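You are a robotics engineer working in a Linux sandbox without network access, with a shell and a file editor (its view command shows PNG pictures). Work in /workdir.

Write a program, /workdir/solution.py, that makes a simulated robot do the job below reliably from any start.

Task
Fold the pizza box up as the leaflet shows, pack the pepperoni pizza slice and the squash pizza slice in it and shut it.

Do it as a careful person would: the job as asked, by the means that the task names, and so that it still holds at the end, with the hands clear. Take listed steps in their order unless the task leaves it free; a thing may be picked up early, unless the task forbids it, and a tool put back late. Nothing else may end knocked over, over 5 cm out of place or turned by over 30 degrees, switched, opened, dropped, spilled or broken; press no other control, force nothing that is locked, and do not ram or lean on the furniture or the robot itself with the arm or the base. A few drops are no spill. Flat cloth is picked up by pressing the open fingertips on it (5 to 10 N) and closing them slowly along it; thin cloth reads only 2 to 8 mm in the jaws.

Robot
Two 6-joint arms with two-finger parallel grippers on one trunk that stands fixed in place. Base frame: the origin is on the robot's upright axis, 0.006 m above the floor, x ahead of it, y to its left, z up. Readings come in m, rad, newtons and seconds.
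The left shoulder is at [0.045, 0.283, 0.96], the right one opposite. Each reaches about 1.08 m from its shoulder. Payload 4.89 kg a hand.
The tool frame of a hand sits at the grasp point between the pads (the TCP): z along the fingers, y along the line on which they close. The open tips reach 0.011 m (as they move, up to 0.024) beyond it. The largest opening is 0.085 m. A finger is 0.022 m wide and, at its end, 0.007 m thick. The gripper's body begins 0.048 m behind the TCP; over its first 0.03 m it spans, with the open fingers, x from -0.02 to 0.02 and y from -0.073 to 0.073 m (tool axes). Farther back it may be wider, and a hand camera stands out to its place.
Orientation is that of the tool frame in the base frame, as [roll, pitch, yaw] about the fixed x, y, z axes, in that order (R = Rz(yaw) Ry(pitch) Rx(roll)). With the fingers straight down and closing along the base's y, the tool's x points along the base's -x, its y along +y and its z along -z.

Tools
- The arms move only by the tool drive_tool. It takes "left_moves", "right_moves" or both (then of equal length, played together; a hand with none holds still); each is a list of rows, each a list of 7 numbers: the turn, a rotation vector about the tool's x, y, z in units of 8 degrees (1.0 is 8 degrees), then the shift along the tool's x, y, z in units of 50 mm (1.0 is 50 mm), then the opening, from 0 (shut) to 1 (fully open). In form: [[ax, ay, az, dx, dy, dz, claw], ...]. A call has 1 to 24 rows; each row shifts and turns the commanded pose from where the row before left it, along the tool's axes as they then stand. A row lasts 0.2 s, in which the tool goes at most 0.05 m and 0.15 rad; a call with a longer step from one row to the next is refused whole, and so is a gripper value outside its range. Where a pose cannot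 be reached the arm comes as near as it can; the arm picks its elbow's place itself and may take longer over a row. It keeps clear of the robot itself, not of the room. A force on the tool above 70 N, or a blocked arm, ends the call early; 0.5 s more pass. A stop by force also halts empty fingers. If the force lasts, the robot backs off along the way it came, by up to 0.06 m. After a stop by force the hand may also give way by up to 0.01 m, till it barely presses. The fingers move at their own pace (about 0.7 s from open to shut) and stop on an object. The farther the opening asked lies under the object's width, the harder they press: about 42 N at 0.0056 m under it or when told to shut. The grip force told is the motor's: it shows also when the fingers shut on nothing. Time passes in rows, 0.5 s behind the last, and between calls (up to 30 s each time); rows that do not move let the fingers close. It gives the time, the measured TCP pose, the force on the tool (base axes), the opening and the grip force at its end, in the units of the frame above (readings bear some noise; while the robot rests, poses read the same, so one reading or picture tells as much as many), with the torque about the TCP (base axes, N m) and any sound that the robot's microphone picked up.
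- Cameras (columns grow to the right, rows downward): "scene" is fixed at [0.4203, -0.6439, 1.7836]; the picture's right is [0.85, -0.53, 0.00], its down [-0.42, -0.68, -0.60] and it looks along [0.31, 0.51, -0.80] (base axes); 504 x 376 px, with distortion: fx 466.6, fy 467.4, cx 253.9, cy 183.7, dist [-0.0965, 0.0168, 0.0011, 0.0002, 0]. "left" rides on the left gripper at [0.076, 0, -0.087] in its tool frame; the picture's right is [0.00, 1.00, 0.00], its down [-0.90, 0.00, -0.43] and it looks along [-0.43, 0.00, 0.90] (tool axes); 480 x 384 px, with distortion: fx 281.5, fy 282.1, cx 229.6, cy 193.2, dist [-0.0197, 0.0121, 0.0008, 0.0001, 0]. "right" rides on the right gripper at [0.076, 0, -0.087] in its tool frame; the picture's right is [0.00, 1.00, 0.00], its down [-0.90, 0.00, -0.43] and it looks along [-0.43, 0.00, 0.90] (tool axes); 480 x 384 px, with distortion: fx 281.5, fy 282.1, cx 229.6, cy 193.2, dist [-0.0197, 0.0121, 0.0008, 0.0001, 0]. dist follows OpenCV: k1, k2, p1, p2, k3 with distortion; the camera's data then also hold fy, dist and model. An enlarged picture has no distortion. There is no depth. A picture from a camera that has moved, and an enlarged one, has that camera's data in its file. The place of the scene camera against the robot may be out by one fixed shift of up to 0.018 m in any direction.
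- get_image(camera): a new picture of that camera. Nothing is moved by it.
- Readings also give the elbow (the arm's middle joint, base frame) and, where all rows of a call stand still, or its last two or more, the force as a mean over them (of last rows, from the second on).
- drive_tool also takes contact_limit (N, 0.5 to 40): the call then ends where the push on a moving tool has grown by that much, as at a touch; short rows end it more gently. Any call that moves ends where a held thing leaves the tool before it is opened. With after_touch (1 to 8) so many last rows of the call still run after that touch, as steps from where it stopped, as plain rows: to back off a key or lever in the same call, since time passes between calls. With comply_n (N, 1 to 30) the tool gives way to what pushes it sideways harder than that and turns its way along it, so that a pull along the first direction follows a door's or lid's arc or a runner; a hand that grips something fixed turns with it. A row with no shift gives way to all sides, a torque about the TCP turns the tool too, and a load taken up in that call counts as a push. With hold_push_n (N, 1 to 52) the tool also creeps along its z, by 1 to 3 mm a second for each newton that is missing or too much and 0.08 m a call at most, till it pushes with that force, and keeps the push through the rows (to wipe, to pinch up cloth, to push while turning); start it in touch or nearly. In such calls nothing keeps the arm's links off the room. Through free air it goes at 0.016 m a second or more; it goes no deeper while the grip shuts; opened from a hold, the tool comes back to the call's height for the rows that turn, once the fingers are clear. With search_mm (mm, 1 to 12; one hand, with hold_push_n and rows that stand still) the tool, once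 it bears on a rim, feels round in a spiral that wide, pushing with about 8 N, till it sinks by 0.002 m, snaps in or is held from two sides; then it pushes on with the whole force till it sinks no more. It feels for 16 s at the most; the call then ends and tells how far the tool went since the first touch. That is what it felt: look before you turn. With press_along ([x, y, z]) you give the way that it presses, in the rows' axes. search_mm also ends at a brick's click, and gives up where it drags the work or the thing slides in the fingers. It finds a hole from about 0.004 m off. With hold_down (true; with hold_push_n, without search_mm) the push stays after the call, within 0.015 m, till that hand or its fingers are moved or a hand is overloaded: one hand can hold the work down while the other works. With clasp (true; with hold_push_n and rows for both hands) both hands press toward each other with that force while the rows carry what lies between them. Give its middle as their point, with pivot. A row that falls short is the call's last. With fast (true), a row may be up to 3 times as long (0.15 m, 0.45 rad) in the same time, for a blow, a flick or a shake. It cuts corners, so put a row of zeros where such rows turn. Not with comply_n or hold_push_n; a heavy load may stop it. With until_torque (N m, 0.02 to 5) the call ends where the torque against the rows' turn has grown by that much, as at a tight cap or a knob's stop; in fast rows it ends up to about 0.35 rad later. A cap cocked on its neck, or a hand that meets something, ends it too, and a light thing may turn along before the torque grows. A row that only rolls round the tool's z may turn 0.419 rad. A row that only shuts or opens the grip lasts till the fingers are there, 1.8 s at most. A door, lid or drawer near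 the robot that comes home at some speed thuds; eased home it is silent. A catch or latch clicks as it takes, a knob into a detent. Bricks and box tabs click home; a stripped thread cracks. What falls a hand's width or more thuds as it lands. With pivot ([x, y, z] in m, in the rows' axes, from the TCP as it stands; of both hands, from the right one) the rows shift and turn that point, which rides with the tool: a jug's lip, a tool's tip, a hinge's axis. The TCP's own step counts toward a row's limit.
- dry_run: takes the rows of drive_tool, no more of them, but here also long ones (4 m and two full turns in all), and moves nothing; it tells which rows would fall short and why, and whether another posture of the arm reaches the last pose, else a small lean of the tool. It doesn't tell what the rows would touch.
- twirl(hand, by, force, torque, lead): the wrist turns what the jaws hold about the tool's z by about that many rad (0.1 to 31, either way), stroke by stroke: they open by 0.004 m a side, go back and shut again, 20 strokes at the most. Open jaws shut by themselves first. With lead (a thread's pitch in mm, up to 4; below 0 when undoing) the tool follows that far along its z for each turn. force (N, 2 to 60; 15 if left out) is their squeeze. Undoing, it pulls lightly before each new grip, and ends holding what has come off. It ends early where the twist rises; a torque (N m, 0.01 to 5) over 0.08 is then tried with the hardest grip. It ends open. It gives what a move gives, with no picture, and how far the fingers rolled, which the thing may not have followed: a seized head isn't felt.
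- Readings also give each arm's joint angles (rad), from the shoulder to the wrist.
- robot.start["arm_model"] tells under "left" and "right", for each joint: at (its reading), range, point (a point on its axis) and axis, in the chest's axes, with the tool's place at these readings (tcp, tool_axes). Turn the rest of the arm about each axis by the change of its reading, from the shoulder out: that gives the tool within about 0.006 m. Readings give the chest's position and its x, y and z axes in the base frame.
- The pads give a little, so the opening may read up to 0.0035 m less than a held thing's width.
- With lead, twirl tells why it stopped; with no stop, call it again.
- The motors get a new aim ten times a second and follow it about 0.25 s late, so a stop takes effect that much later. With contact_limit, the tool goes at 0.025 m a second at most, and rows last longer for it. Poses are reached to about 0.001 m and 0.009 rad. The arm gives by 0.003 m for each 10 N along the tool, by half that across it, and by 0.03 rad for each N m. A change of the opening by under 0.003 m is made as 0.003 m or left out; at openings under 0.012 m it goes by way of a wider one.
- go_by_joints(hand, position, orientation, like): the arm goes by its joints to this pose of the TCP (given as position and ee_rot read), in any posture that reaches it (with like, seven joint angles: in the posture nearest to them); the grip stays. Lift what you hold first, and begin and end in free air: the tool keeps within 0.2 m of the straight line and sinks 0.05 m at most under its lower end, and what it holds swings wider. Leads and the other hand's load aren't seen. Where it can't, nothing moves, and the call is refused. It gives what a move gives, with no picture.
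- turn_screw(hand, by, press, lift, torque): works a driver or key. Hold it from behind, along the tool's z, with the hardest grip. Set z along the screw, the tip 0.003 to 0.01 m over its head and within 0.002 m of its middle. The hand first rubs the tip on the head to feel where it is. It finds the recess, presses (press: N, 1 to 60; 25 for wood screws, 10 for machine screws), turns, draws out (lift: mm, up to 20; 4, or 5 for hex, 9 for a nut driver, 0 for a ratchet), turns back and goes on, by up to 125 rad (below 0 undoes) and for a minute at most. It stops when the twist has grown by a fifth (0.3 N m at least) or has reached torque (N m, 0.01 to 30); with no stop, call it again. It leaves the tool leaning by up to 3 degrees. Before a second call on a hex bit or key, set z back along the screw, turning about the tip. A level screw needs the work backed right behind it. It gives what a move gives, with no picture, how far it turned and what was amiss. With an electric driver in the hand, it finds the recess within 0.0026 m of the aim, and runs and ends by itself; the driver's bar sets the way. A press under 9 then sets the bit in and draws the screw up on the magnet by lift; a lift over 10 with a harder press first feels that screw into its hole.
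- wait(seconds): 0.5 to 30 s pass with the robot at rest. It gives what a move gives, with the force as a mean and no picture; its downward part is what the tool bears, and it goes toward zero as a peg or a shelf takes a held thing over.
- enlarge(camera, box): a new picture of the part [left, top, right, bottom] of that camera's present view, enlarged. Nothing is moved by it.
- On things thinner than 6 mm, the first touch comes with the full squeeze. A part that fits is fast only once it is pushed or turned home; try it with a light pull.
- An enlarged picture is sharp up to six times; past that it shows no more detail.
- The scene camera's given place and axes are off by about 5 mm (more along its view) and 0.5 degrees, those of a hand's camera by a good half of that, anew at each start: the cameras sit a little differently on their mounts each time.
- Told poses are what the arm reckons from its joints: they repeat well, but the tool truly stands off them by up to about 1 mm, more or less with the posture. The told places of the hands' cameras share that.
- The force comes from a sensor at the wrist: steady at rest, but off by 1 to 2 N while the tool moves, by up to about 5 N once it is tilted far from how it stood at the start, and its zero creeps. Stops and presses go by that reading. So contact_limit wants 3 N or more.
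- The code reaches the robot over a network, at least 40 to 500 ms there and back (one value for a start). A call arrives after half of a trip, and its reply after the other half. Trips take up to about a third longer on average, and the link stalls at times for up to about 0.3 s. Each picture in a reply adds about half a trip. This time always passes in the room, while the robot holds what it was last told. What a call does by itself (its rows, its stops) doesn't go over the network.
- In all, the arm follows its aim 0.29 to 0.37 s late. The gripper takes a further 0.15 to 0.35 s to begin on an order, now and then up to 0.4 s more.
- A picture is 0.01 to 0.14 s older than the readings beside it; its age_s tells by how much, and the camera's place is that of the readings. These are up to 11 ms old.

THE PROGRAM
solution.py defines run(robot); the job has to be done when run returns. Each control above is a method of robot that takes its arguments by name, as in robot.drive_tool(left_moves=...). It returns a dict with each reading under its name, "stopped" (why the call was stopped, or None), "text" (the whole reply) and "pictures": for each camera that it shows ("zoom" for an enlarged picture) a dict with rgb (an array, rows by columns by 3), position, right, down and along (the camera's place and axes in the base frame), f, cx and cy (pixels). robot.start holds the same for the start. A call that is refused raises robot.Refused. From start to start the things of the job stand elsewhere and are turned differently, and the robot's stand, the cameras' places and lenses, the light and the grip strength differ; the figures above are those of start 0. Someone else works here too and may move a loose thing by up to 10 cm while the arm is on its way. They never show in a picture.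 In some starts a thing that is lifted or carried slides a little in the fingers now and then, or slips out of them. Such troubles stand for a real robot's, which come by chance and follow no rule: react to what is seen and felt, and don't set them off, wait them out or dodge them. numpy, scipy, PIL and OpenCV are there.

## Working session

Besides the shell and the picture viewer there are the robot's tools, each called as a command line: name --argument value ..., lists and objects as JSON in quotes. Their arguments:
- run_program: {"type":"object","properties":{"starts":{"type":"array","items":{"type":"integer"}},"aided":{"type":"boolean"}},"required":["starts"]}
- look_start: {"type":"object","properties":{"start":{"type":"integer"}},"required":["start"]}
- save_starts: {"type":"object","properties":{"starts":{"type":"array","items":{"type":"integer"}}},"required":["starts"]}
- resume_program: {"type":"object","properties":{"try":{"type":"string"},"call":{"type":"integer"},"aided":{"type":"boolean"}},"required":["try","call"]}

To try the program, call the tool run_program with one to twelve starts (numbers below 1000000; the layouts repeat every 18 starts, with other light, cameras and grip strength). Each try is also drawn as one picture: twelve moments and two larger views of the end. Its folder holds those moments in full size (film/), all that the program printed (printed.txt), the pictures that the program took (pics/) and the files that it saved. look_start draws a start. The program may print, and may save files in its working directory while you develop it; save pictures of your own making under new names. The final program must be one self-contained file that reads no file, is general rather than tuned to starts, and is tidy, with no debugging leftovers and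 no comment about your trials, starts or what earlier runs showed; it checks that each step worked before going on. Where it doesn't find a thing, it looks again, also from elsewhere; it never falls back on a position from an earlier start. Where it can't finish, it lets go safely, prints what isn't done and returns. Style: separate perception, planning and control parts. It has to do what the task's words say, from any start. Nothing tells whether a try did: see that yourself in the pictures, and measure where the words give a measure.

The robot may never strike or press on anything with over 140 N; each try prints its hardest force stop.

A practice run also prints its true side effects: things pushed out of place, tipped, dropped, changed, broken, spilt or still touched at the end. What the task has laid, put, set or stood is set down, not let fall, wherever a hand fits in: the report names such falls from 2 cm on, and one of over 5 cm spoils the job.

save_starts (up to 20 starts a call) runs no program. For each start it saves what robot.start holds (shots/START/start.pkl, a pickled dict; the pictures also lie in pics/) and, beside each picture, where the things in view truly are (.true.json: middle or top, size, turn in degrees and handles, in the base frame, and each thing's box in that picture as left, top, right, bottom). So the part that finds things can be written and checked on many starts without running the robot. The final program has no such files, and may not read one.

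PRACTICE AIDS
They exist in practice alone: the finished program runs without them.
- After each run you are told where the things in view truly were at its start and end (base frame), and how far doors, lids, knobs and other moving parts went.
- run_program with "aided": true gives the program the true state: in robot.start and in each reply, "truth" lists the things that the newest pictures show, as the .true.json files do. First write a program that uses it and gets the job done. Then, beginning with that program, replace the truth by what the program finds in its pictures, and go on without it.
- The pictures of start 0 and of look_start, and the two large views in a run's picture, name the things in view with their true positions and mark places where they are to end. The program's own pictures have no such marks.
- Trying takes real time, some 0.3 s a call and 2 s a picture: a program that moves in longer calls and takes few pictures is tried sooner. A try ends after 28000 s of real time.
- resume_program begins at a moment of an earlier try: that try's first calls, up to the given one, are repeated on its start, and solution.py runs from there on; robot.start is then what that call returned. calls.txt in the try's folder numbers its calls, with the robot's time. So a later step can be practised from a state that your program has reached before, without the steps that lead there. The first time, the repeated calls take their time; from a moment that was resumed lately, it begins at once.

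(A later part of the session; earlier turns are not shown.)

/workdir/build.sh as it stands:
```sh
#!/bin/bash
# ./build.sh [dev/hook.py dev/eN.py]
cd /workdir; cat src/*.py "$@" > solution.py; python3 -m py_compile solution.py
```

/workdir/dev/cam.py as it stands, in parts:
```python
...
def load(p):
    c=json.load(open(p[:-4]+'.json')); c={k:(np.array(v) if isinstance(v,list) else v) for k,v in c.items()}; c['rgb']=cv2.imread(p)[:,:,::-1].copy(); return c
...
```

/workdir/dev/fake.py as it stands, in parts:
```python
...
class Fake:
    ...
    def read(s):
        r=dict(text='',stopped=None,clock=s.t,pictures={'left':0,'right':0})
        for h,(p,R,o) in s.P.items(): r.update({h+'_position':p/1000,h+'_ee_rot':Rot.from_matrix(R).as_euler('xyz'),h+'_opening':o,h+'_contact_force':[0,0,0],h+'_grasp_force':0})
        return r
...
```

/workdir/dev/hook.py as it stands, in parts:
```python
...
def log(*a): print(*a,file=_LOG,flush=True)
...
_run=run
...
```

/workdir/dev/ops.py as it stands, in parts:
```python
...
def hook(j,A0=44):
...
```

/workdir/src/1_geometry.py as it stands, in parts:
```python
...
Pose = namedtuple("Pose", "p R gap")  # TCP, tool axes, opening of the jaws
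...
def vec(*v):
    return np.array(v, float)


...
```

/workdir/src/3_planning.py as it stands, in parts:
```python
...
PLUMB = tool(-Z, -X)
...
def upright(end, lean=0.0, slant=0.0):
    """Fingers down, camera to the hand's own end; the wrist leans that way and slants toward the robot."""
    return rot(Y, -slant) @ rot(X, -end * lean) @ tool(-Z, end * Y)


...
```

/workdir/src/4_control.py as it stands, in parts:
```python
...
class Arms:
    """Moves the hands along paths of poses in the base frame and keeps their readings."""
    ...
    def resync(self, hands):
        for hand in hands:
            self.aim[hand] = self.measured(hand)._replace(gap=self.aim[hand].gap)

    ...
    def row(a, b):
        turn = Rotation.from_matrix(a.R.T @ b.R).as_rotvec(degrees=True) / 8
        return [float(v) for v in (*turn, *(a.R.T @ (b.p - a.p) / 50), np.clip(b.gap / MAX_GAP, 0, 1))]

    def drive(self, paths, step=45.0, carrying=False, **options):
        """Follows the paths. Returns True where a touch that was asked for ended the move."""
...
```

run_program --starts '[6,16,17]' --aided true

```text
start 6: the program crashed; ended at 323 s after 128 calls; force stops 0; side effects: pizza box lid is still touched; picture: runs/036_start6/film.png
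truly, at the start (base frame, m): pizza box middle [0.752, 0.1, 0.734], turned -1.0 degrees; pepperoni pizza slice middle [0.839, -0.316, 0.752], turned 46.0 degrees; pizza box inside top [0.752, 0.102, 0.736], turned -1.0 degrees; squash pizza slice middle [0.771, -0.242, 0.752], turned 39.0 degrees; pizza box left side middle [0.641, 0.102, 0.734], turned to 0.0 degrees (shut 90.0, open 0.0); pizza box left back ear middle [0.643, 0.217, 0.734], turned to 0.0 degrees (shut 90.0, open 0.0); pizza box left front ear middle [0.64, -0.016, 0.734], turned to -0.0 degrees (shut 90.0, open 0.0); pizza box back wall middle [0.753, 0.216, 0.734], turned to -0.0 degrees (shut 90.0, open 0.0); pizza box front wall middle [0.75, -0.015, 0.734], turned to -0.0 degrees (shut 90.0, open 0.0); pizza box left lid wing middle [0.654, 0.331, 0.734], turned to 0.0 degrees (shut 90.0, open 0.0); pizza box wall top middle [0.75, -0.043, 0.734], turned to -0.0 degrees (shut 90.0, open 0.0); pizza box inner wall middle [0.749, -0.07, 0.734], turned to 0.0 degrees (shut 90.0, open 0.0); serving board middle [0.805, -0.279, 0.738], turned 42.0 degrees; pizza box lid middle [0.755, 0.327, 0.734], turned to 0.0 degrees (shut 90.0, open 0.0); pizza box right side middle [0.862, 0.099, 0.734], turned to 0.0 degrees (shut 90.0, open 0.0)
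truly, at the end (base frame, m): pizza box middle [0.591, 0.085, 0.738], turned 8.0 degrees; pepperoni pizza slice middle [0.839, -0.316, 0.752], turned 46.0 degrees; pizza box inside top [0.591, 0.086, 0.74], turned 8.0 degrees; squash pizza slice middle [0.771, -0.242, 0.752], turned 39.0 degrees; pizza box lid middle [0.56, 0.309, 0.734], turned to 0.1 degrees (shut 90.0, open 0.0); pizza box left lid wing middle [0.46, 0.298, 0.735], turned to 1.4 degrees (shut 90.0, open 0.0); pizza box back wall middle [0.575, 0.199, 0.734], turned to 2.6 degrees (shut 90.0, open 0.0); pizza box left back ear middle [0.52, 0.166, 0.758], turned to 88.3 degrees (shut 90.0, open 0.0); pizza box right lid wing middle [0.658, 0.325, 0.741], turned to 21.0 degrees (shut 90.0, open 0.0); pizza box right back ear middle [0.666, 0.212, 0.757], turned to -12.5 degrees (shut 90.0, open 0.0); pizza box lid flap middle [0.545, 0.414, 0.734], turned to 0.3 degrees (shut 90.0, open 0.0); pizza box left side middle [0.505, 0.074, 0.762], turned to 90.7 degrees (shut 90.0, open 0.0); pizza box right side middle [0.676, 0.097, 0.763], turned to 91.5 degrees (shut 90.0, open 0.0); pizza box wall top middle [0.603, -0.001, 0.79], turned to 93.9 degrees (shut 90.0, open 0.0); pizza box front wall middle [0.603, -0.005, 0.767], turned to 89.4 degrees (shut 90.0, open 0.0)
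truly, parts that move: pizza box left side turns from 90 (shut) to 0 (open) degrees: 0 at the start, 0 to 154.3 on the way, 90.7 at the end; pizza box left back ear turns from 90 (shut) to 0 (open) degrees: 0 at the start, -57.2 to 153 on the way, 88.3 at the end; pizza box left front ear turns from 90 (shut) to 0 (open) degrees: -0 at the start, -57.2 to 150.9 on the way, 89.6 at the end; pizza box back wall turns from 90 (shut) to 0 (open) degrees: -0 at the start, -0 to 22.2 on the way, 2.6 at the end; pizza box front wall turns from 90 (shut) to 0 (open) degrees: -0 at the start, -0 to 90.5 on the way, 89.4 at the end; pizza box left lid wing turns from 90 (shut) to 0 (open) degrees: 0 at the start, 0 to 2.9 on the way, 1.4 at the end; pizza box wall top turns from 90 (shut) to 0 (open) degrees: -0 at the start, -0 to 98.1 on the way, 93.9 at the end; pizza box inner wall turns from 90 (shut) to 0 (open) degrees: 0 at the start, -0.1 to 108.3 on the way, 85.2 at the end
Traceback (most recent call last):
  File "solution.py", line 876, in run
    _run(s)
    ~~~~^^^
  File "solution.py", line 799, in run
    job.survey(); job.slide_to_edge(); job.fold_sides(); job.fold_ears(); job.fold_front_wall(); job.fold_wings()
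                                                                                                 ~~~~~~~~~~~~~~^^
  File "solution.py", line 709, in fold_wings
    self.fold_long_flap(vec(side * WING_X, 240, 0), WING_H, self.folds[WING[side]] + side * 8, 160)
    ~~~~~~~~~~~~~~~~~~~^^^^^^^^^^^^^^^^^^^^^^^^^^^^^^^^^^^^^^^^^^^^^^^^^^^^^^^^^^^^^^^^^^^^^^^^^^^^
  File "solution.py", line 626, in fold_long_flap
    self.go(BACK, *entry[1:], *path, step=14)
    ~~~~~~~^^^^^^^^^^^^^^^^^^^^^^^^^^^^^^^^^^
  File "solution.py", line 526, in go
    return self.arms.drive({self.hand(end): [self.box.pose(p) for p in poses]}, **options)
           ~~~~~~~~~~~~~~~^^^^^^^^^^^^^^^^^^^^^^^^^^^^^^^^^^^^^^^^^^^^^^^^^^^^^^^^^^^^^^^^
  File "solution.py", line 489, in drive
    raise Trouble("a pose is out of reach")
<run_path>.Trouble: a pose is out of reach

start 16: the program crashed; ended at 490 s after 211 calls; force stops 1, the hardest at 75 N; side effects: pizza board was pushed out of place; pizza box back is still touched; pizza box front is still touched; picture: runs/036_start16/film.png
truly, at the start (base frame, m): pizza box middle [0.799, 0.129, 0.744], turned -12.0 degrees; pepperoni pizza slice middle [0.949, -0.234, 0.762], turned -47.0 degrees; pizza box inside top [0.799, 0.13, 0.745], turned -12.0 degrees; squash pizza slice middle [1.027, -0.172, 0.762], turned -54.0 degrees; pizza box left side middle [0.691, 0.151, 0.744], turned to 0.0 degrees (shut 90.0, open 0.0); pizza box left back ear middle [0.714, 0.264, 0.744], turned to 0.0 degrees (shut 90.0, open 0.0); pizza box left front ear middle [0.667, 0.036, 0.744], turned to -0.0 degrees (shut 90.0, open 0.0); pizza box left lid wing middle [0.747, 0.374, 0.744], turned to 0.0 degrees (shut 90.0, open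 0.0); pizza box back wall middle [0.823, 0.242, 0.744], turned to -0.0 degrees (shut 90.0, open 0.0); pizza box front wall middle [0.776, 0.015, 0.744], turned to -0.0 degrees (shut 90.0, open 0.0); pizza box wall top middle [0.77, -0.012, 0.744], turned to -0.0 degrees (shut 90.0, open 0.0); pizza box inner wall middle [0.764, -0.038, 0.744], turned to 0.0 degrees (shut 90.0, open 0.0); pizza box lid middle [0.845, 0.35, 0.744], turned to 0.0 degrees (shut 90.0, open 0.0)
truly, at the end (base frame, m): pizza box middle [0.7, 0.09, 0.774], turned 2.0 degrees; pepperoni pizza slice middle [0.737, 0.069, 0.778], turned 92.0 degrees; pizza box inside top [0.7, 0.092, 0.776], turned 2.0 degrees; squash pizza slice middle [0.667, 0.067, 0.778], turned 92.0 degrees; pizza box wall top middle [0.704, -0.008, 0.79], turned to 91.8 degrees (shut 90.0, open 0.0); pizza box front wall middle [0.704, -0.004, 0.766], turned to 90.1 degrees (shut 90.0, open 0.0); pizza box inner wall middle [0.703, 0.003, 0.769], turned to 87.4 degrees (shut 90.0, open 0.0); pizza box left back ear middle [0.638, 0.164, 0.826], turned to 89.6 degrees (shut 90.0, open 0.0); pizza box left front ear middle [0.646, -0.003, 0.767], turned to 89.7 degrees (shut 90.0, open 0.0); pizza box back wall middle [0.697, 0.169, 0.827], turned to 88.4 degrees (shut 90.0, open 0.0); pizza box left lid wing middle [0.616, 0.113, 0.929], turned to 86.5 degrees (shut 90.0, open 0.0); pizza box left side middle [0.614, 0.079, 0.797], turned to 89.5 degrees (shut 90.0, open 0.0); pizza box lid middle [0.699, 0.135, 0.932], turned to 0.8 degrees (shut 90.0, open 0.0); pizza box right side middle [0.787, 0.086, 0.797], turned to 90.1 degrees (shut 90.0, open 0.0); pizza box right back ear middle [0.801, 0.188, 0.832],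 turned to -42.4 degrees (shut 90.0, open 0.0); pizza box right lid wing middle [0.778, 0.119, 0.929], turned to 100.3 degrees (shut 90.0, open 0.0)
truly, parts that move: pizza box left side turns from 90 (shut) to 0 (open) degrees: 0 at the start, 0 to 148.2 on the way, 89.5 at the end; pizza box left back ear turns from 90 (shut) to 0 (open) degrees: 0 at the start, -33.8 to 156 on the way, 89.6 at the end; pizza box left front ear turns from 90 (shut) to 0 (open) degrees: -0 at the start, -33.9 to 148.4 on the way, 89.7 at the end; pizza box left lid wing turns from 90 (shut) to 0 (open) degrees: 0 at the start, 0 to 148.5 on the way, 86.5 at the end; pizza box back wall turns from 90 (shut) to 0 (open) degrees: -0 at the start, -0 to 88.5 on the way, 88.4 at the end; pizza box front wall turns from 90 (shut) to 0 (open) degrees: -0 at the start, -0 to 90.5 on the way, 90.1 at the end; pizza box wall top turns from 90 (shut) to 0 (open) degrees: -0 at the start, -0 to 97.6 on the way, 91.8 at the end; pizza box inner wall turns from 90 (shut) to 0 (open) degrees: 0 at the start, -0.2 to 108.1 on the way, 87.4 at the end
Traceback (most recent call last):
  File "solution.py", line 876, in run
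    _run(s)
    ~~~~^^^
  File "solution.py", line 800, in run
    job.fold_flap(); job.raise_back_wall(); job.pack("pepperoni", 35); job.pack("squash", -33); job.shut(); job.push_back()
                                                                                                ~~~~~~~~^^
  File "solution.py", line 773, in shut
    self.go(BACK, *lid_path((90, 70, 50, 35, 22)), step=12)
    ~~~~~~~^^^^^^^^^^^^^^^^^^^^^^^^^^^^^^^^^^^^^^^^^^^^^^^^
  File "solution.py", line 526, in go
    return self.arms.drive({self.hand(end): [self.box.pose(p) for p in poses]}, **options)
           ~~~~~~~~~~~~~~~^^^^^^^^^^^^^^^^^^^^^^^^^^^^^^^^^^^^^^^^^^^^^^^^^^^^^^^^^^^^^^^^
  File "solution.py", line 485, in drive
    raise Trouble(stopped)
<run_path>.Trouble: stopped in row 16 (left hand): the force on the tool passed its limit at 75 N (the readings are from after the stop); the commanded pose is now the measured one

start 17: the program crashed; ended at 416 s after 173 calls; force stops 0; side effects: slice pepperoni is still touched; picture: runs/036_start17/film.png
truly, at the start (base frame, m): pizza box middle [0.77, 0.101, 0.744], turned -152.0 degrees; pepperoni pizza slice middle [0.788, -0.427, 0.762], turned 52.0 degrees; pizza box inside top [0.77, 0.1, 0.745], turned -152.0 degrees; squash pizza slice middle [0.713, -0.361, 0.762], turned 45.0 degrees; pizza box right front ear middle [0.617, 0.153, 0.744], turned to -0.0 degrees (shut 90.0, open 0.0); pizza box inner wall middle [0.69, 0.252, 0.744], turned to 0.0 degrees (shut 90.0, open 0.0); pizza box wall top middle [0.703, 0.228, 0.744], turned to -0.0 degrees (shut 90.0, open 0.0); pizza box front wall middle [0.715, 0.204, 0.744], turned to -0.0 degrees (shut 90.0, open 0.0); pizza box right side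 middle [0.672, 0.05, 0.744], turned to 0.0 degrees (shut 90.0, open 0.0); serving board middle [0.75, -0.394, 0.747], turned 48.0 degrees; pizza box left front ear middle [0.812, 0.257, 0.744], turned to -0.0 degrees (shut 90.0, open 0.0); pizza box right back ear middle [0.726, -0.052, 0.744], turned to 0.0 degrees (shut 90.0, open 0.0); pizza box right lid wing middle [0.788, -0.148, 0.744], turned to 0.0 degrees (shut 90.0, open 0.0); pizza box left side middle [0.867, 0.153, 0.744], turned to 0.0 degrees (shut 90.0, open 0.0); pizza box back wall middle [0.824, -0.001, 0.744], turned to -0.0 degrees (shut 90.0, open 0.0)
truly, at the end (base frame, m): pizza box middle [0.59, 0.106, 0.744], turned 178.0 degrees; pepperoni pizza slice middle [0.789, -0.427, 0.762], turned 52.0 degrees; pizza box inside top [0.59, 0.104, 0.745], turned 178.0 degrees; squash pizza slice middle [0.708, -0.356, 0.762], turned 45.0 degrees; serving board middle [0.746, -0.39, 0.747], turned 48.0 degrees; pizza box wall top middle [0.593, 0.194, 0.792], turned to 94.8 degrees (shut 90.0, open 0.0); pizza box front wall middle [0.593, 0.197, 0.768], turned to 89.5 degrees (shut 90.0, open 0.0); pizza box inner wall middle [0.593, 0.19, 0.768], turned to 84.3 degrees (shut 90.0, open 0.0); pizza box right side middle [0.504, 0.108, 0.768], turned to 91.4 degrees (shut 90.0, open 0.0); pizza box left side middle [0.676, 0.103, 0.768], turned to 91.5 degrees (shut 90.0, open 0.0); pizza box lid flap middle [0.583, -0.164, 0.882], turned to 80.6 degrees (shut 90.0, open 0.0); pizza box right back ear middle [0.529, 0.018, 0.767], turned to 88.6 degrees (shut 90.0, open 0.0); pizza box left lid wing middle [0.664, -0.094, 0.834], turned to 100.4 degrees (shut 90.0, open 0.0); pizza box lid middle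 [0.585, -0.099, 0.817], turned to -0.5 degrees (shut 90.0, open 0.0); pizza box back wall middle [0.587, -0.006, 0.757], turned to 33.3 degrees (shut 90.0, open 0.0); pizza box left back ear middle [0.683, -0.01, 0.768], turned to -21.3 degrees (shut 90.0, open 0.0)
truly, parts that move: pizza box right front ear turns from 90 (shut) to 0 (open) degrees: -0 at the start, -57.5 to 148 on the way, 89.6 at the end; pizza box inner wall turns from 90 (shut) to 0 (open) degrees: 0 at the start, 0 to 106.9 on the way, 84.3 at the end; pizza box wall top turns from 90 (shut) to 0 (open) degrees: -0 at the start, -0 to 98.6 on the way, 94.8 at the end; pizza box front wall turns from 90 (shut) to 0 (open) degrees: -0 at the start, -0 to 90.4 on the way, 89.5 at the end; pizza box right side turns from 90 (shut) to 0 (open) degrees: 0 at the start, 0 to 154.4 on the way, 91.4 at the end; pizza box left front ear turns from 90 (shut) to 0 (open) degrees: -0 at the start, -72.7 to 153.5 on the way, 89.6 at the end; pizza box right back ear turns from 90 (shut) to 0 (open) degrees: 0 at the start, -57.4 to 153.4 on the way, 88.6 at the end; pizza box right lid wing turns from 90 (shut) to 0 (open) degrees: 0 at the start, 0 to 147.3 on the way, 83 at the end
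Traceback (most recent call last):
  File "solution.py", line 876, in run
    _run(s)
    ~~~~^^^
  File "solution.py", line 800, in run
    job.fold_flap(); job.raise_back_wall(); job.pack("pepperoni", 35); job.pack("squash", -33); job.shut(); job.push_back()
                                            ~~~~~~~~^^^^^^^^^^^^^^^^^
  File "solution.py", line 755, in pack
    self.arms.drive({PACKER: path[:1]}, step=6, carrying=True)
    ~~~~~~~~~~~~~~~^^^^^^^^^^^^^^^^^^^^^^^^^^^^^^^^^^^^^^^^^^^
  File "solution.py", line 479, in drive
    raise Dropped(stopped)
<run_path>.Dropped: stopped in row 3 (right hand): the held thing left the tool; the commanded pose is now the measured one
```

```bash
cd /workdir; python3 - <<'E'
p='dev/hook.py'; s=open(p).read()
s=s.replace("    _run(s)\n","""    try: _run(s)
    except Exception:
        import traceback; log(traceback.format_exc()); print('CRASH')
""")
open(p,'w').write(s)
E
cut -c1-150 runs/036_start16/log.txt
```

```text
0 run piz[799,129,744,-12,0] pep[949,-234,762,-47,0] squ[1027,-172,762,-54,0]
15 survey R[-2,-2,8]
touch z err -0.6666666666666288
19 push piz[709,114,744,2,0] R[6,-1,9]
20 push piz[679,110,744,7,0] L[4,0,3] R[6,-2,10]
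28 hold R[0,-2,20]
30 swing_by_rim LS6 RS52 BW22 RW5 piz[719,114,821,7,58]
32 start_far_flap LS1 RS18 FW3 BW6 RW2 piz[683,110,770,7,18]
33 start_far_flap FW1 piz[678,110,744,7,0]
35 hold RS21 R[-3,-3,12]
36 hold R[-1,-1,17]
40 fold_long_flap LS143 LF-16 LB-16 BW4 piz[684,110,744,5,0] L[-14,3,12]
41 sink LS146 LF-26 LB-26 piz[684,110,745,5,5] L[-10,2,9]
42 sink LF-28 LB-28 piz[684,110,746,5,7] L[-11,1,10]
43 fold_long_flap LS148 LF-34 LB-34
44 fold_long_flap LS87 LF-15 LB-15 piz[684,110,744,5,0]
48 fold_long_flap RS142 RF-13 RB-13 piz[680,110,744,6,0] L[13,2,7]
49 sink RS145 RF-24 RB-24 L[4,2,15]
50 sink RS147 RF-29 RB-29 L[4,0,17]
51 sink RF-35 RB-35 L[3,3,18]
52 sink RS153 RF-52 RB-52 L[1,0,17]
53 sink RS159 RF-71 RB-71 L[0,2,17]
54 fold_long_flap RF-73 RB-73
55 fold_long_flap RS94 RF-40 RB-40
59 nudge_sides LS74
61 nudge_sides RS83
63 fold_ear RS140 RB-21 piz[679,110,744,8,0]
65 fold_ear RS137 RB-3 LD-2 piz[679,113,744,11,0] L[3,-3,5]
66 fold_ear RS94 RB-13
67 fold_ear LS80 LB156 piz[682,112,744,9,0]
69 fold_ear LB90
74 hold L[1,-2,18]
78 fold_ear RS86 RF151
80 fold_ear RF87
82 fold_ear LS83 LF148
84 fold_ear LF86
88 swing_by_rim LF89 RF89 FW88
90 raise_end_wall LF86 RF87 FW48
92 nudge_sides LS87
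94 nudge_sides RS92 piz[680,112,744,8,0]
98 roll_over LF94 RF90 FW90 WT70 IW25 R[1,-2,6] grip 59.7/3.1
99 roll_over LS89 LF91 WT91 IW27
100 roll_over WT97 IW29 R[1,-2,6]
101 roll_over IW41 R[0,-2,7] grip 42.9/2.3
102 roll_over IW53 R[0,-1,8] grip 33.3/1.9
103 roll_over FW89 IW59 R[0,1,5]
104 roll_over WT86 IW77 R[-1,-4,15] grip 22.8/28.3
105 roll_over WT70 IW105 R[-1,-6,17] grip 13.5/20.0
106 roll_over FW90 WT72 IW108 R[-1,-5,15] grip 9.3/30.7
107 roll_over R[-2,-6,20] grip 9.3/30.0
108 roll_over WT76 IW102 R[1,-1,7]
111 seat_tabs WT84 IW96 R[-5,-2,15] >>heard: click, click
112 seat_tabs WT92 IW87 R[-8,-2,31]
116 hold LD-0 piz[680,112,747,7,2] L[-1,-1,7]
117 hold L[-2,0,20]
119 swing_by_rim RB-2 BW0 LW3 RW52 piz[721,117,815,8,56]
121 start_far_flap RB-13 RW15 piz[684,113,769,7,15]
122 start_far_flap RW21 piz[679,113,744,7,0]
124 hold BW2 piz[680,113,747,7,2] R[-2,-5,21]
125 hold R[-2,-5,19]
129 fold_long_flap LW147 piz[669,112,748,2,2] L[-9,2,6]
130 sink LW148 piz[669,112,748,2,6] L[-4,1,4]
132 fold_long_flap LW86 piz[669,112,748,2,2]
135 fold_long_flap L[-1,0,8]
136 fold_long_flap RW155 piz[674,113,748,5,3] L[9,0,5]
137 sink RW172 L[-1,0,10]
139 fold_long_flap RW100
143 hold R[-2,-3,10]
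144 hold R[-2,-3,24]
146 swing_by_rim FL144 piz[677,112,748,5,3] L[1,5,1]
148 fold_flap FL84
151 hold piz[677,112,744,6,0] R[-4,-3,14]
152 hold R[-3,-3,18]
154 swing_by_rim RB-36 BW81 LD-14 LW93 piz[680,110,744,4,0] L[-5,9,-2]
156 raise_end_wall RB-22 BW33 LD-0 LW86
168 take pep[952,-233,762,-47,0] squ[1022,-178,762,-54,0] R[0,0,8] grip 56.7/1.6
169 take R[1,2,10] grip 49.5/7.9
170 pack pep[950,-234,767,-47,0] grip 45.3/4.6
172 pack pep[729,44,810,94,0] grip 45.3/4.6
173 pack pep[712,117,809,94,0] grip 45.3/4.9
175 pack pep[713,117,755,94,1] R[-2,-4,11] grip 45.3/4.8
184 take squ[939,-241,762,-54,0]
192 take R[-1,0,6]
193 take R[1,0,10] grip 44.4/6.6
194 pack squ[939,-240,767,-54,0] grip 43.5/3.6
196 pack squ[711,9,810,95,0] grip 43.5/4.1
197 pack squ[644,112,810,95,0] grip 43.5/4.0
199 pack squ[644,112,755,95,1] R[-4,-3,12] grip 44.1/6.0
210 swing_by_rim RB-35 BW80 LD-5 LW90 piz[685,106,744,3,0] pep[719,113,755,93,0] squ[649,108,755,94,0] L[-2,7,0]
211 shut RS90 RB-42 BW88 LD1 LW86 piz[700,91,774,2,19] pep[736,69,778,92,19] squ[667,67,778,92,19] >>stops so far: 1, the hardest at 75 N >>stopped in
```

```bash
cd /workdir && cat > dev/looks.py <<'E'
import pickle,cv2,numpy as np,glob
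def looks(run):
    out=[]; f=open(glob.glob(f'/workdir/runs/{run}*/looks.pkl')[0] if not glob.glob(f'/workdir/runs/{run}/looks.pkl') else f'/workdir/runs/{run}/looks.pkl','rb')
    while True:
        try: d=pickle.load(f)
        except EOFError: return out
        d['pic']['rgb']=cv2.imdecode(d['pic']['rgb'],1); out.append(d)
def sheet(ims,path,cols=4,scale=1.0,labels=None):
    ims=[cv2.resize(np.ascontiguousarray(i[:,:,::-1]),None,fx=scale,fy=scale,interpolation=cv2.INTER_AREA if scale<1 else cv2.INTER_CUBIC) for i in ims]
    for k,i in enumerate(ims): cv2.putText(i,str(labels[k] if labels else k),(3,12),0,.42,(0,255,255),1)
    while len(ims)%cols: ims.append(0*ims[0])
    cv2.imwrite(path,np.vstack([np.hstack(ims[r:r+cols]) for r in range(0,len(ims),cols)]))
E
python3 - <<'E'
import sys; sys.path.insert(0,'dev')
from looks import *
L=looks('036_start16')
for k,d in enumerate(L): print(k,d['n'],d['tag'],d['hand'],np.round(d['own'][0]-np.array(d['tbox'][0]),1))
print({k:v for k,v in L[0]['pic'].items() if k!='rgb'})
sheet([d['pic']['rgb'] for d in L[:20]],'v/a.png',5,.75)
sheet([d['pic']['rgb'] for d in L[20:]],'v/b.png',5,.75)
E
tail -12 runs/036_start17/log.txt | cut -c1-150;  tail -4 runs/036_start6/log.txt | cut -c1-250
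```

```text
0 2 survey left [-169.4    1.3  375.6]
1 3 survey right [-169.2 -398.2  376.1]
2 6 survey left [  5.1 121.7 269.6]
3 8 survey left [ 39.3 186.2 209.6]
4 11 survey right [-97.1 -26.5 270. ]
5 13 survey right [-47.1 -58.7 210. ]
6 17 slide_to_edge/look right [-97.4 -26.7 266. ]
7 24 slide_to_edge/look right [-26.9  42.7 265. ]
8 38 fold_sides/look left [-33.4  96.2 269.5]
9 46 fold_sides/look left [-38.2  96.3 269.8]
10 57 fold_sides/look left [-25.4  97.7 270. ]
11 71 fold_ears/look left [-32.4  94.9 269.7]
12 76 fold_ears/look right [ -3.7 -89.  260.3]
13 86 fold_ears/look right [ -4.8 -89.1 260.4]
14 96 fold_front_wall/look right [ -5.4 -89.4 260. ]
15 114 fold_front_wall/look right [ -7.2 -91.8 255.5]
16 127 fold_wings/look left [-59.2 303.2 263. ]
17 134 fold_wings/look left [-46.1 306.3 262.7]
18 141 fold_wings/look left [-34.5 307.6 262.9]
19 150 fold_flap/look left [-51.4 336.8 262.5]
20 159 raise_back_wall/look right [-22.5   0.6 260.1]
21 162 pack/take/spot right [  22.9 -459.   320.8]
22 164 pack/take/spot right [ 249.3 -345.1  133.4]
23 166 pack/take/spot right [ 268.5 -341.    68.5]
24 171 pack right [ 268.6 -341.1   36.3]
25 174 pack right [33.5  2.7 78.5]
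26 179 pack/look right [-21.5  -1.1 262.3]
27 182 pack/take/spot right [  21.8 -459.   323.1]
28 186 pack/take/take/spot right [  21.4 -459.1  322.1]
29 188 pack/take/take/spot right [ 239.8 -353.4  134. ]
30 190 pack/take/take/spot right [ 258.5 -349.5   68.7]
31 195 pack right [ 258.5 -349.4   35.2]
32 198 pack right [-35.3   0.4  77.8]
33 203 pack/look right [-21.5  -1.8 260.6]
34 206 shut/look right [-21.5  -1.7 260.5]
{'position': array([0.5539, 0.1286, 1.2062]), 'right': array([-1.0e-04,  1.0e+00,  2.4e-03]), 'down': array([ 9.032e-01, -9.000e-04,  4.294e-01]), 'along': array([ 0.4294,  0.0022, -0.9032]), 'f': 281.5, 'cx': 229.6, 'cy': 193.2, 'fy': 282.1, 'dist': array([-0.0197,  0.0121,  0.0008,  0.0001,  0.    ]), 'model': 'radial', 'age_s': 0.045}
142 fold_long_flap LW100
146 hold L[-4,0,10]
147 hold L[-3,-1,24]
149 swing_by_rim FL139 piz[588,103,748,177,3] R[-1,-4,0]
151 fold_flap FL81
154 hold piz[587,104,744,177,0] L[-3,0,10]
155 hold L[-2,1,17]
157 swing_by_rim LB-36 BW81 LD-12 RW93 piz[591,106,744,178,0] R[-7,-10,0]
159 raise_end_wall LB-21 BW33 LD-0 RW83
171 take squ[709,-357,762,45,0] R[0,-1,6] grip 57.1/1.6
172 take R[0,0,10] grip 44.0/8.0
173 pack grip 48.4/4.0 >>stopped in row 3 (right hand): the held thing left the tool; the commanded pose is now the
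121 start_far_flap RW21 piz[591,84,734,8,0]
123 hold piz[591,84,738,8,3] R[-4,-1,21]
124 hold R[-5,-3,20]
128 fold_long_flap >>left hand out of reach, approached as far as the arm can: row 3 (row 3: the arm would meet
```

View /workdir/v/a.png

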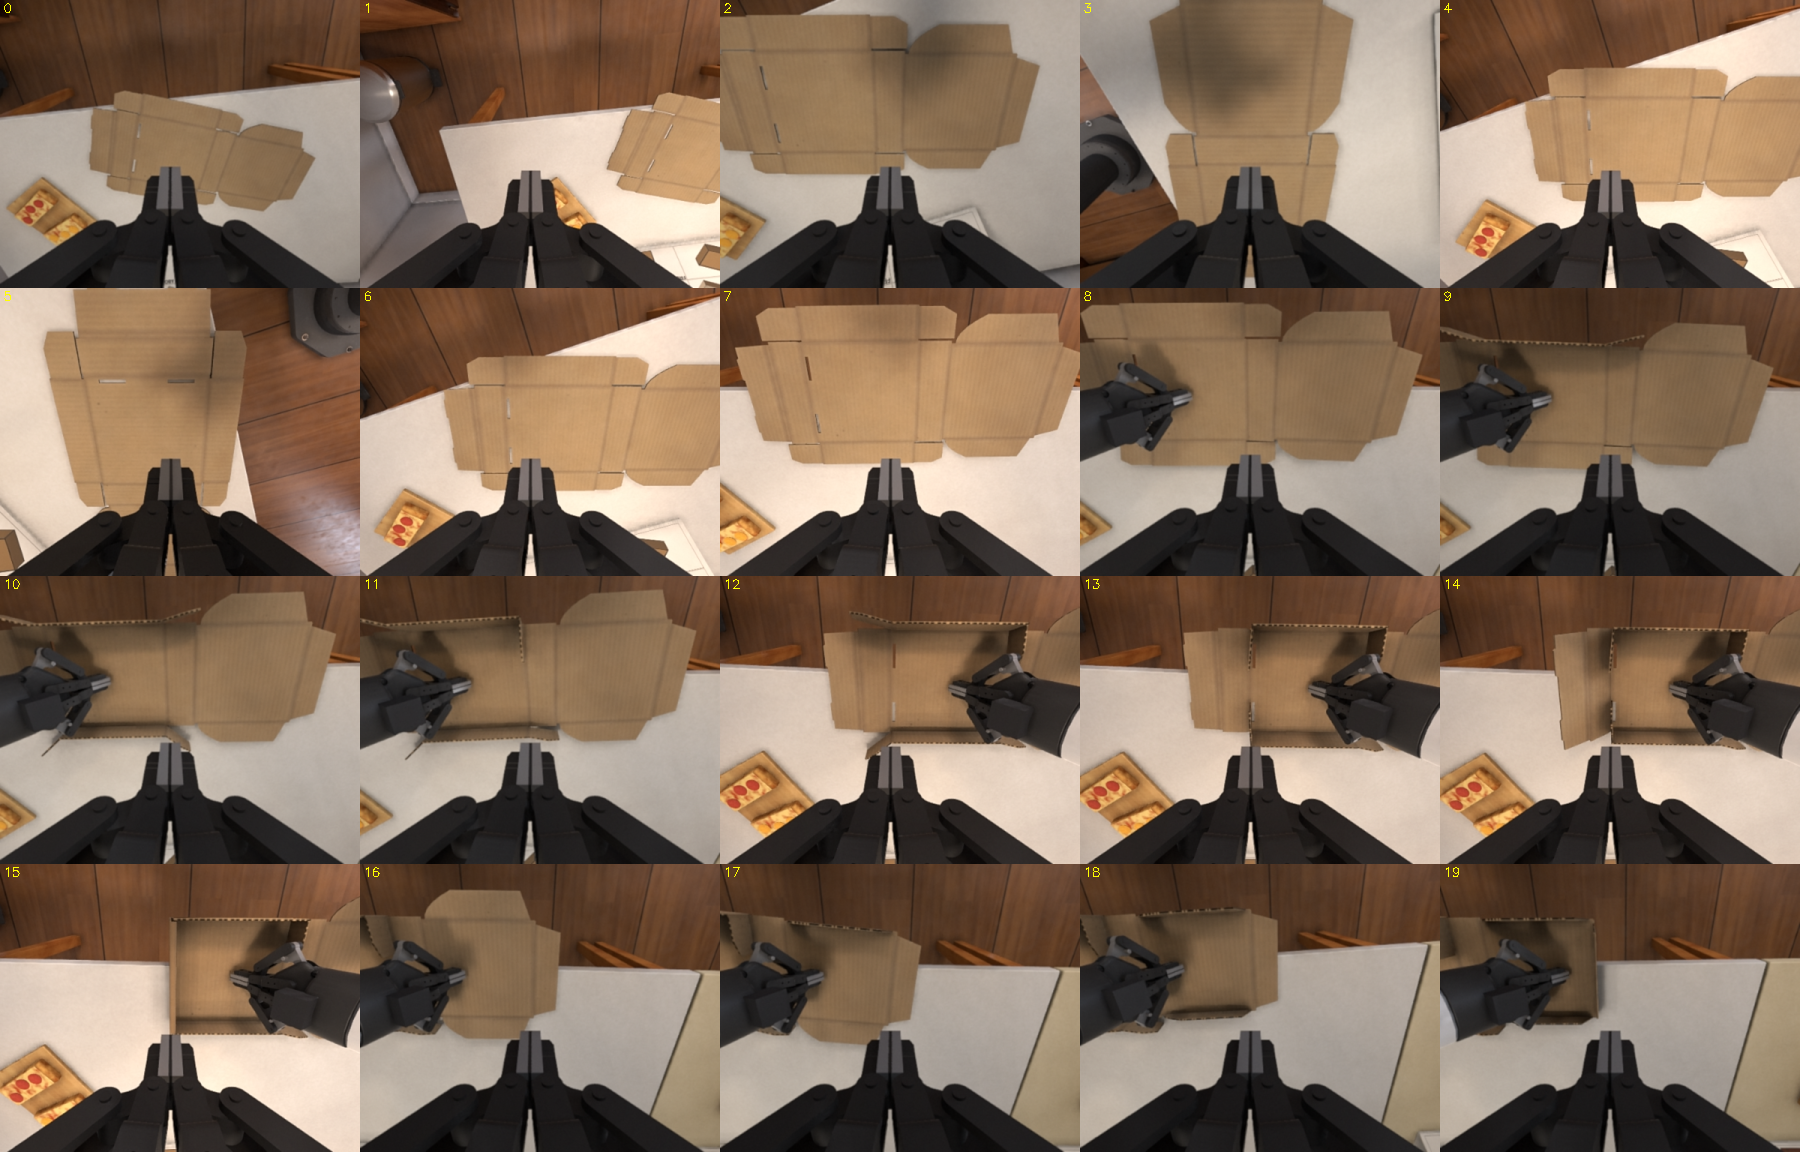

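```bash
cd /workdir && tail -3 runs/036_start6/calls.txt | cut -c1-400; ls runs/036_start6; tail -1 runs/036_start6/log.txt; grep -n "would meet" -r runs/*/log.txt runs/*/printed.txt | cut -c1-260 | head; cut -c1-120 runs/036_start6/log.txt | sed -n 1,48p
```

```text
126 317.9 s get_image
127 321.9 s drive_tool
128 323.3 s drive_tool
calls.txt
film
film.png
log.txt
looks.pkl
pics
printed.txt
solution.py
128 fold_long_flap >>left hand out of reach, approached as far as the arm can: row 3 (row 3: the arm would meet
runs/036_start6/log.txt:60:128 fold_long_flap >>left hand out of reach, approached as far as the arm can: row 3 (row 3: the arm would meet
0 run piz[752,100,734,-1,0] pep[839,-316,752,46,0] squ[771,-242,752,39,0]
15 survey R[-2,0,7]
touch z err -0.33333333333325754
19 push piz[613,82,734,6,0] R[5,0,11]
20 push piz[593,80,734,7,0] R[5,1,10]
28 hold R[-3,-3,21]
30 swing_by_rim LS7 RS53 BW22 RW5 piz[634,84,812,7,58] L[-4,-2,-1]
32 start_far_flap LS1 RS18 FW3 BW6 RW2 piz[597,81,762,6,18]
33 start_far_flap FW1 piz[592,81,735,6,1]
35 hold RS21 R[-5,0,15]
36 hold R[-4,0,19]
40 fold_long_flap LS143 LF-15 LB-15 BW4 piz[597,81,734,5,0] L[-13,-1,10]
41 sink LS147 LF-28 LB-28 piz[597,81,735,5,2] L[-8,1,13]
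42 sink LF-34 LB-34 L[-8,1,13]
43 sink LS151 LF-44 LB-44 piz[597,81,736,5,5] L[-6,0,12]
44 fold_long_flap LS154 LF-57 LB-57
45 fold_long_flap LS91 LF-28 LB-28 piz[597,81,734,5,0]
49 fold_long_flap RS141 RF-12 RB-12 piz[594,81,734,6,0] L[11,1,7]
50 sink RS145 RF-23 RB-23 L[3,2,15]
51 sink RS147 RF-28 RB-28 L[2,2,17]
52 sink RS149 RF-35 RB-35 L[1,2,19]
53 sink RS156 RF-60 RB-60 L[-1,2,16]
54 fold_long_flap RS158 RF-71 RB-71
55 fold_long_flap RS93 RF-38 RB-38
59 nudge_sides LS77
61 nudge_sides RS82
63 fold_ear RS139 RB-21
65 fold_ear RS136 RB-3 BW2 LD-2 piz[593,83,734,10,0] L[2,-2,4]
66 fold_ear RS93 RB-12
67 fold_ear LS83 LB153
69 fold_ear LB88
74 hold L[2,-2,17]
78 fold_ear RS87 RF153
80 fold_ear RS86 RF88
82 fold_ear LS86 LF151
84 fold_ear LF87
88 swing_by_rim LF90 FW90
90 raise_end_wall LF87 FW49
92 nudge_sides LS91
94 nudge_sides RS92 piz[591,83,734,8,0]
98 roll_over LF90 RF90 FW90 WT70 IW24 R[0,0,5] grip 58.5/2.8
99 roll_over WT88
100 roll_over WT97 IW28 R[0,1,4]
101 roll_over IW40 R[-1,0,7] grip 39.6/1.8
102 roll_over IW52 R[0,1,6] grip 32.6/1.7
103 roll_over IW58 R[-3,1,3]
104 roll_over WT83 IW82 R[-4,-5,14] grip 21.8/27.2
105 roll_over WT69 IW108 R[-4,-8,17] grip 11.1/22.3
```

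View /workdir/runs/036_start6/film.png

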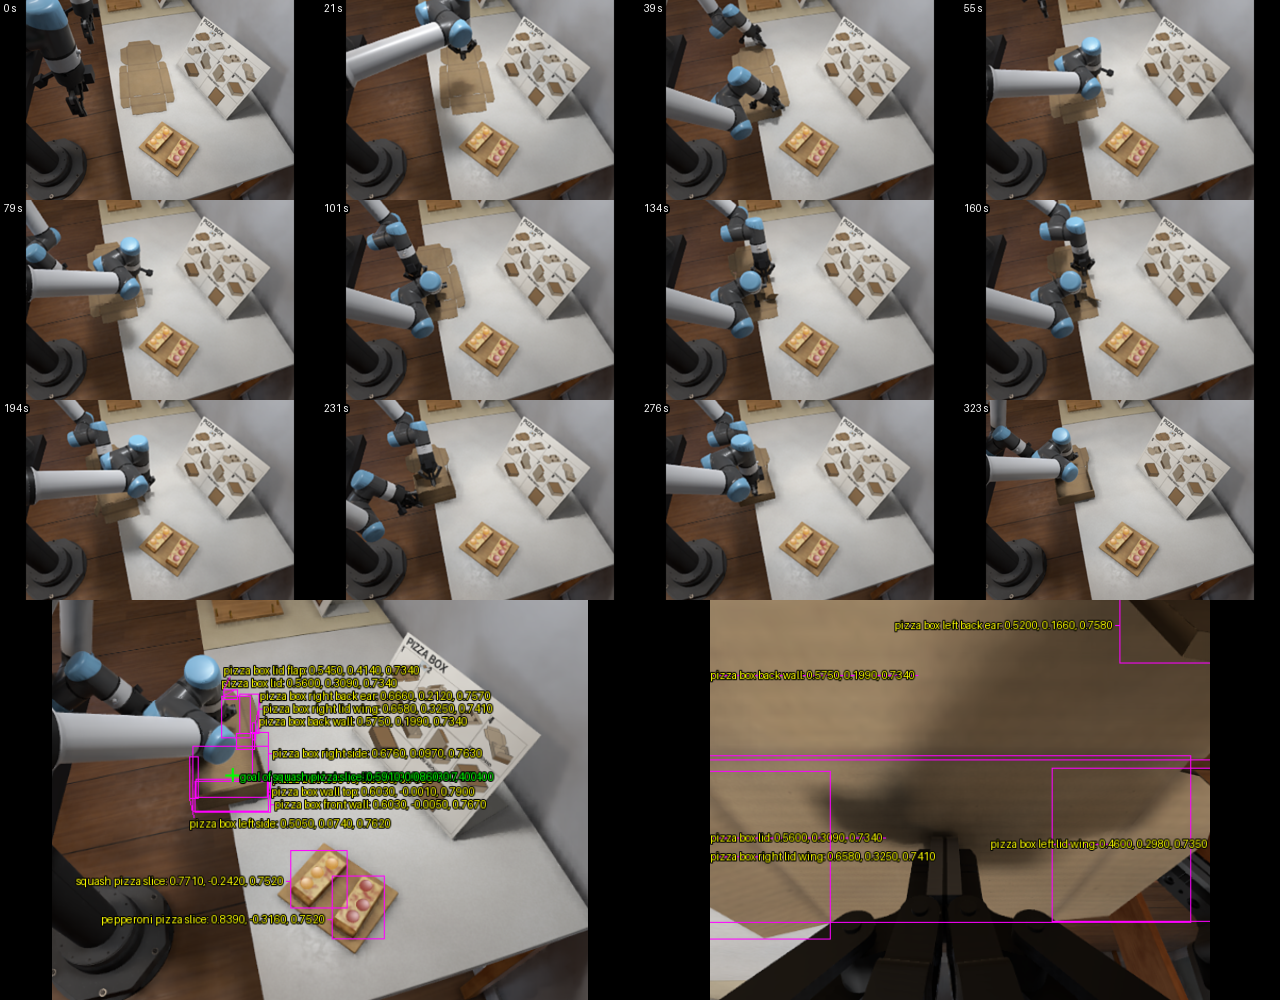

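```bash
cd /workdir
sed -i 's/l\[:90\]/l[:220]/' dev/hook.py
cat > dev/e1.py <<'E'
def run(robot):
    A=Arms(robot); z=735
    A.drive({'left':[Pose(vec(520,300,900),upright(BACK),0.)]*2,'right':[Pose(vec(550,-350,1000),PLUMB,0.)]*2})
    for y in (200,300,420):
      for slant,lean in ((20,0),(28,0),(36,0),(45,0),(36,20),(36,-20)):
        R=upright(BACK,lean,slant); xs=[640]+list(range(540,320,-10))
        P=[A.aim['left']]+[Pose(vec(x,y,z-10),R,0.) for x in xs]
        r=robot.dry_run(left_moves=[A.row(a,b) for a,b in zip(P,P[1:])])
        log(y,slant,lean,r['text'][:330].replace('\n',' | '))
E
./build.sh dev/hook.py dev/e1.py
```

```text
(no output)
```

run_program --starts '[6]' --aided true

```text
start 6: the program ran to its end; ended at 7 s after 19 calls; force stops 0; side effects: none; picture: runs/037_start6/film.png
truly, at the start (base frame, m): pizza box middle [0.752, 0.1, 0.734], turned -1.0 degrees; pepperoni pizza slice middle [0.839, -0.316, 0.752], turned 46.0 degrees; pizza box inside top [0.752, 0.102, 0.736], turned -1.0 degrees; squash pizza slice middle [0.771, -0.242, 0.752], turned 39.0 degrees; pizza box left side middle [0.641, 0.102, 0.734], turned to 0.0 degrees (shut 90.0, open 0.0); pizza box left back ear middle [0.643, 0.217, 0.734], turned to 0.0 degrees (shut 90.0, open 0.0); pizza box left front ear middle [0.64, -0.016, 0.734], turned to -0.0 degrees (shut 90.0, open 0.0); pizza box back wall middle [0.753, 0.216, 0.734], turned to -0.0 degrees (shut 90.0, open 0.0); pizza box front wall middle [0.75, -0.015, 0.734], turned to -0.0 degrees (shut 90.0, open 0.0); pizza box left lid wing middle [0.654, 0.331, 0.734], turned to 0.0 degrees (shut 90.0, open 0.0); pizza box wall top middle [0.75, -0.043, 0.734], turned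 to -0.0 degrees (shut 90.0, open 0.0); pizza box inner wall middle [0.749, -0.07, 0.734], turned to 0.0 degrees (shut 90.0, open 0.0); serving board middle [0.805, -0.279, 0.738], turned 42.0 degrees; pizza box lid middle [0.755, 0.327, 0.734], turned to 0.0 degrees (shut 90.0, open 0.0); pizza box right side middle [0.862, 0.099, 0.734], turned to 0.0 degrees (shut 90.0, open 0.0)
truly, at the end (base frame, m): pizza box middle [0.752, 0.1, 0.734], turned -1.0 degrees; pepperoni pizza slice middle [0.839, -0.316, 0.752], turned 46.0 degrees; pizza box inside top [0.752, 0.102, 0.736], turned -1.0 degrees; squash pizza slice middle [0.771, -0.242, 0.752], turned 39.0 degrees; pizza box left lid wing middle [0.654, 0.331, 0.734], turned to 0.0 degrees (shut 90.0, open 0.0); pizza box left back ear middle [0.643, 0.217, 0.734], turned to 0.0 degrees (shut 90.0, open 0.0); pizza box left side middle [0.641, 0.102, 0.734], turned to 0.0 degrees (shut 90.0, open 0.0); pizza box lid middle [0.755, 0.327, 0.734], turned to 0.0 degrees (shut 90.0, open 0.0); pizza box back wall middle [0.753, 0.216, 0.734], turned to -0.0 degrees (shut 90.0, open 0.0); pizza box lid flap middle [0.756, 0.432, 0.734], turned to 0.0 degrees (shut 90.0, open 0.0); serving board middle [0.805, -0.279, 0.738], turned 42.0 degrees; pizza box right lid wing middle [0.855, 0.328, 0.734], turned to 0.0 degrees (shut 90.0, open 0.0); pizza box left front ear middle [0.64, -0.016, 0.734], turned to -0.0 degrees (shut 90.0, open 0.0); pizza box right back ear middle [0.864, 0.214, 0.734], turned to 0.0 degrees (shut 90.0, open 0.0); pizza box front wall middle [0.75, -0.015, 0.734], turned to -0.0 degrees (shut 90.0, open 0.0); pizza box right side middle [0.862, 0.099, 0.734], turned to 0.0 degrees (shut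 90.0, open 0.0)
truly, parts that move: pizza box left side turns from 90 (shut) to 0 (open) degrees: 0 at the start, 0 to 0 on the way, 0 at the end; pizza box left back ear turns from 90 (shut) to 0 (open) degrees: 0 at the start, 0 to 0 on the way, 0 at the end; pizza box left front ear turns from 90 (shut) to 0 (open) degrees: -0 at the start, -0 to -0 on the way, -0 at the end; pizza box back wall turns from 90 (shut) to 0 (open) degrees: -0 at the start, -0 to -0 on the way, -0 at the end; pizza box front wall turns from 90 (shut) to 0 (open) degrees: -0 at the start, -0 to -0 on the way, -0 at the end; pizza box left lid wing turns from 90 (shut) to 0 (open) degrees: 0 at the start, 0 to 0 on the way, 0 at the end; pizza box wall top turns from 90 (shut) to 0 (open) degrees: -0 at the start, -0 to -0 on the way, -0 at the end; pizza box inner wall turns from 90 (shut) to 0 (open) degrees: 0 at the start, 0 to 0 on the way, 0 at the end
```

```bash
cd /workdir && cut -c1-210 runs/$(ls runs | sort -V | tail -1)/log.txt
```

```text
200 20 0 every row is in reach
200 28 0 every row is in reach
200 36 0 left hand would fall short: row 20, 21, 22, 23 (row 20: the arm would meet the robot's body; short by 0.009 m and 0.0 rad; no clear posture reaches the last pose from here; it does with the tool turned
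200 45 0 left hand would fall short: row 11, 12, 13, 14, 15, 16, 17, 18, 19, 20, 21, 22, 23 (row 11: the arm would meet the robot's body; short by 0.008 m and 0.0 rad; no clear posture reaches the last pose fro
200 36 20 left hand would fall short: row 13, 14, 15, 16, 17, 18, 19, 20, 21, 22, 23 (row 13: the arm would meet the robot's body; short by 0.009 m and 0.0 rad; another posture of the arm reaches the last pose)
200 36 -20 every row is in reach
300 20 0 left hand would fall short: row 18, 19, 20, 21, 22, 23 (row 18: the arm would meet the robot's body; short by 0.006 m and 0.0 rad; another posture of the arm reaches the last pose)
300 28 0 left hand would fall short: row 15, 16, 17, 18, 19, 20, 21, 22, 23 (row 15: the arm would meet the robot's body; short by 0.011 m and 0.0 rad; another posture of the arm reaches the last pose)
300 36 0 left hand would fall short: row 11, 12, 13, 14, 15, 16, 17, 18, 19, 20, 21, 22, 23 (row 11: the arm would meet the robot's body; short by 0.005 m and 0.0 rad; no clear posture reaches the last pose fro
300 45 0 left hand would fall short: row 9, 10, 11, 12, 13, 14, 15, 16, 17, 18, 19, 20, 21, 22, 23 (row 9: the arm would meet the robot's body; short by 0.008 m and 0.0 rad; no clear posture reaches the last po
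300 36 20 left hand would fall short: row 9, 10, 11, 12, 13, 14, 15, 16, 17, 18, 19, 20, 21, 22, 23 (row 9: the arm would meet the robot's body; short by 0.008 m and 0.0 rad; no clear posture reaches the last p
300 36 -20 left hand would fall short: row 18, 19, 20, 21, 22, 23 (row 18: the arm would meet the robot's body; short by 0.006 m and 0.0 rad; no clear posture reaches the last pose from here; it does with the t
420 20 0 left hand would fall short: row 15, 16, 17, 18, 19, 20, 21, 22, 23 (row 15: the arm would meet the robot's body; short by 0.008 m and 0.0 rad; no clear posture reaches the last pose from here; it does 
420 28 0 left hand would fall short: row 12, 13, 14, 15, 16, 17, 18, 19, 20, 21, 22, 23 (row 12: the arm would meet the robot's body; short by 0.005 m and 0.0 rad; no clear posture reaches the last pose from he
420 36 0 left hand would fall short: row 9, 10, 11, 12, 13, 14, 15, 16, 17, 18, 19, 20, 21, 22, 23 (row 9: the arm would meet the robot's body; short by 0.011 m and 0.0 rad; no clear posture reaches the last po
420 45 0 left hand would fall short: row 5, 6, 7, 8, 9, 10, 11, 12, 13, 14, 15, 16, 17, 18, 19, 20, 21, 22, 23 (row 5: the arm would meet the robot's body; short by 0.009 m and 0.0 rad; no clear posture reaches
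420 36 20 left hand would fall short: row 10, 11, 12, 13, 14, 15, 16, 17, 18, 19, 20, 21, 22, 23 (row 10: the arm would meet the robot's body; short by 0.005 m and 0.0 rad; no clear posture reaches the last pos
420 36 -20 left hand would fall short: row 11, 12, 13, 14, 15, 16, 17, 18, 19, 20, 21, 22, 23 (row 11: the arm would meet the robot's body; short by 0.011 m and 0.0 rad; no clear posture reaches the last pose f
```

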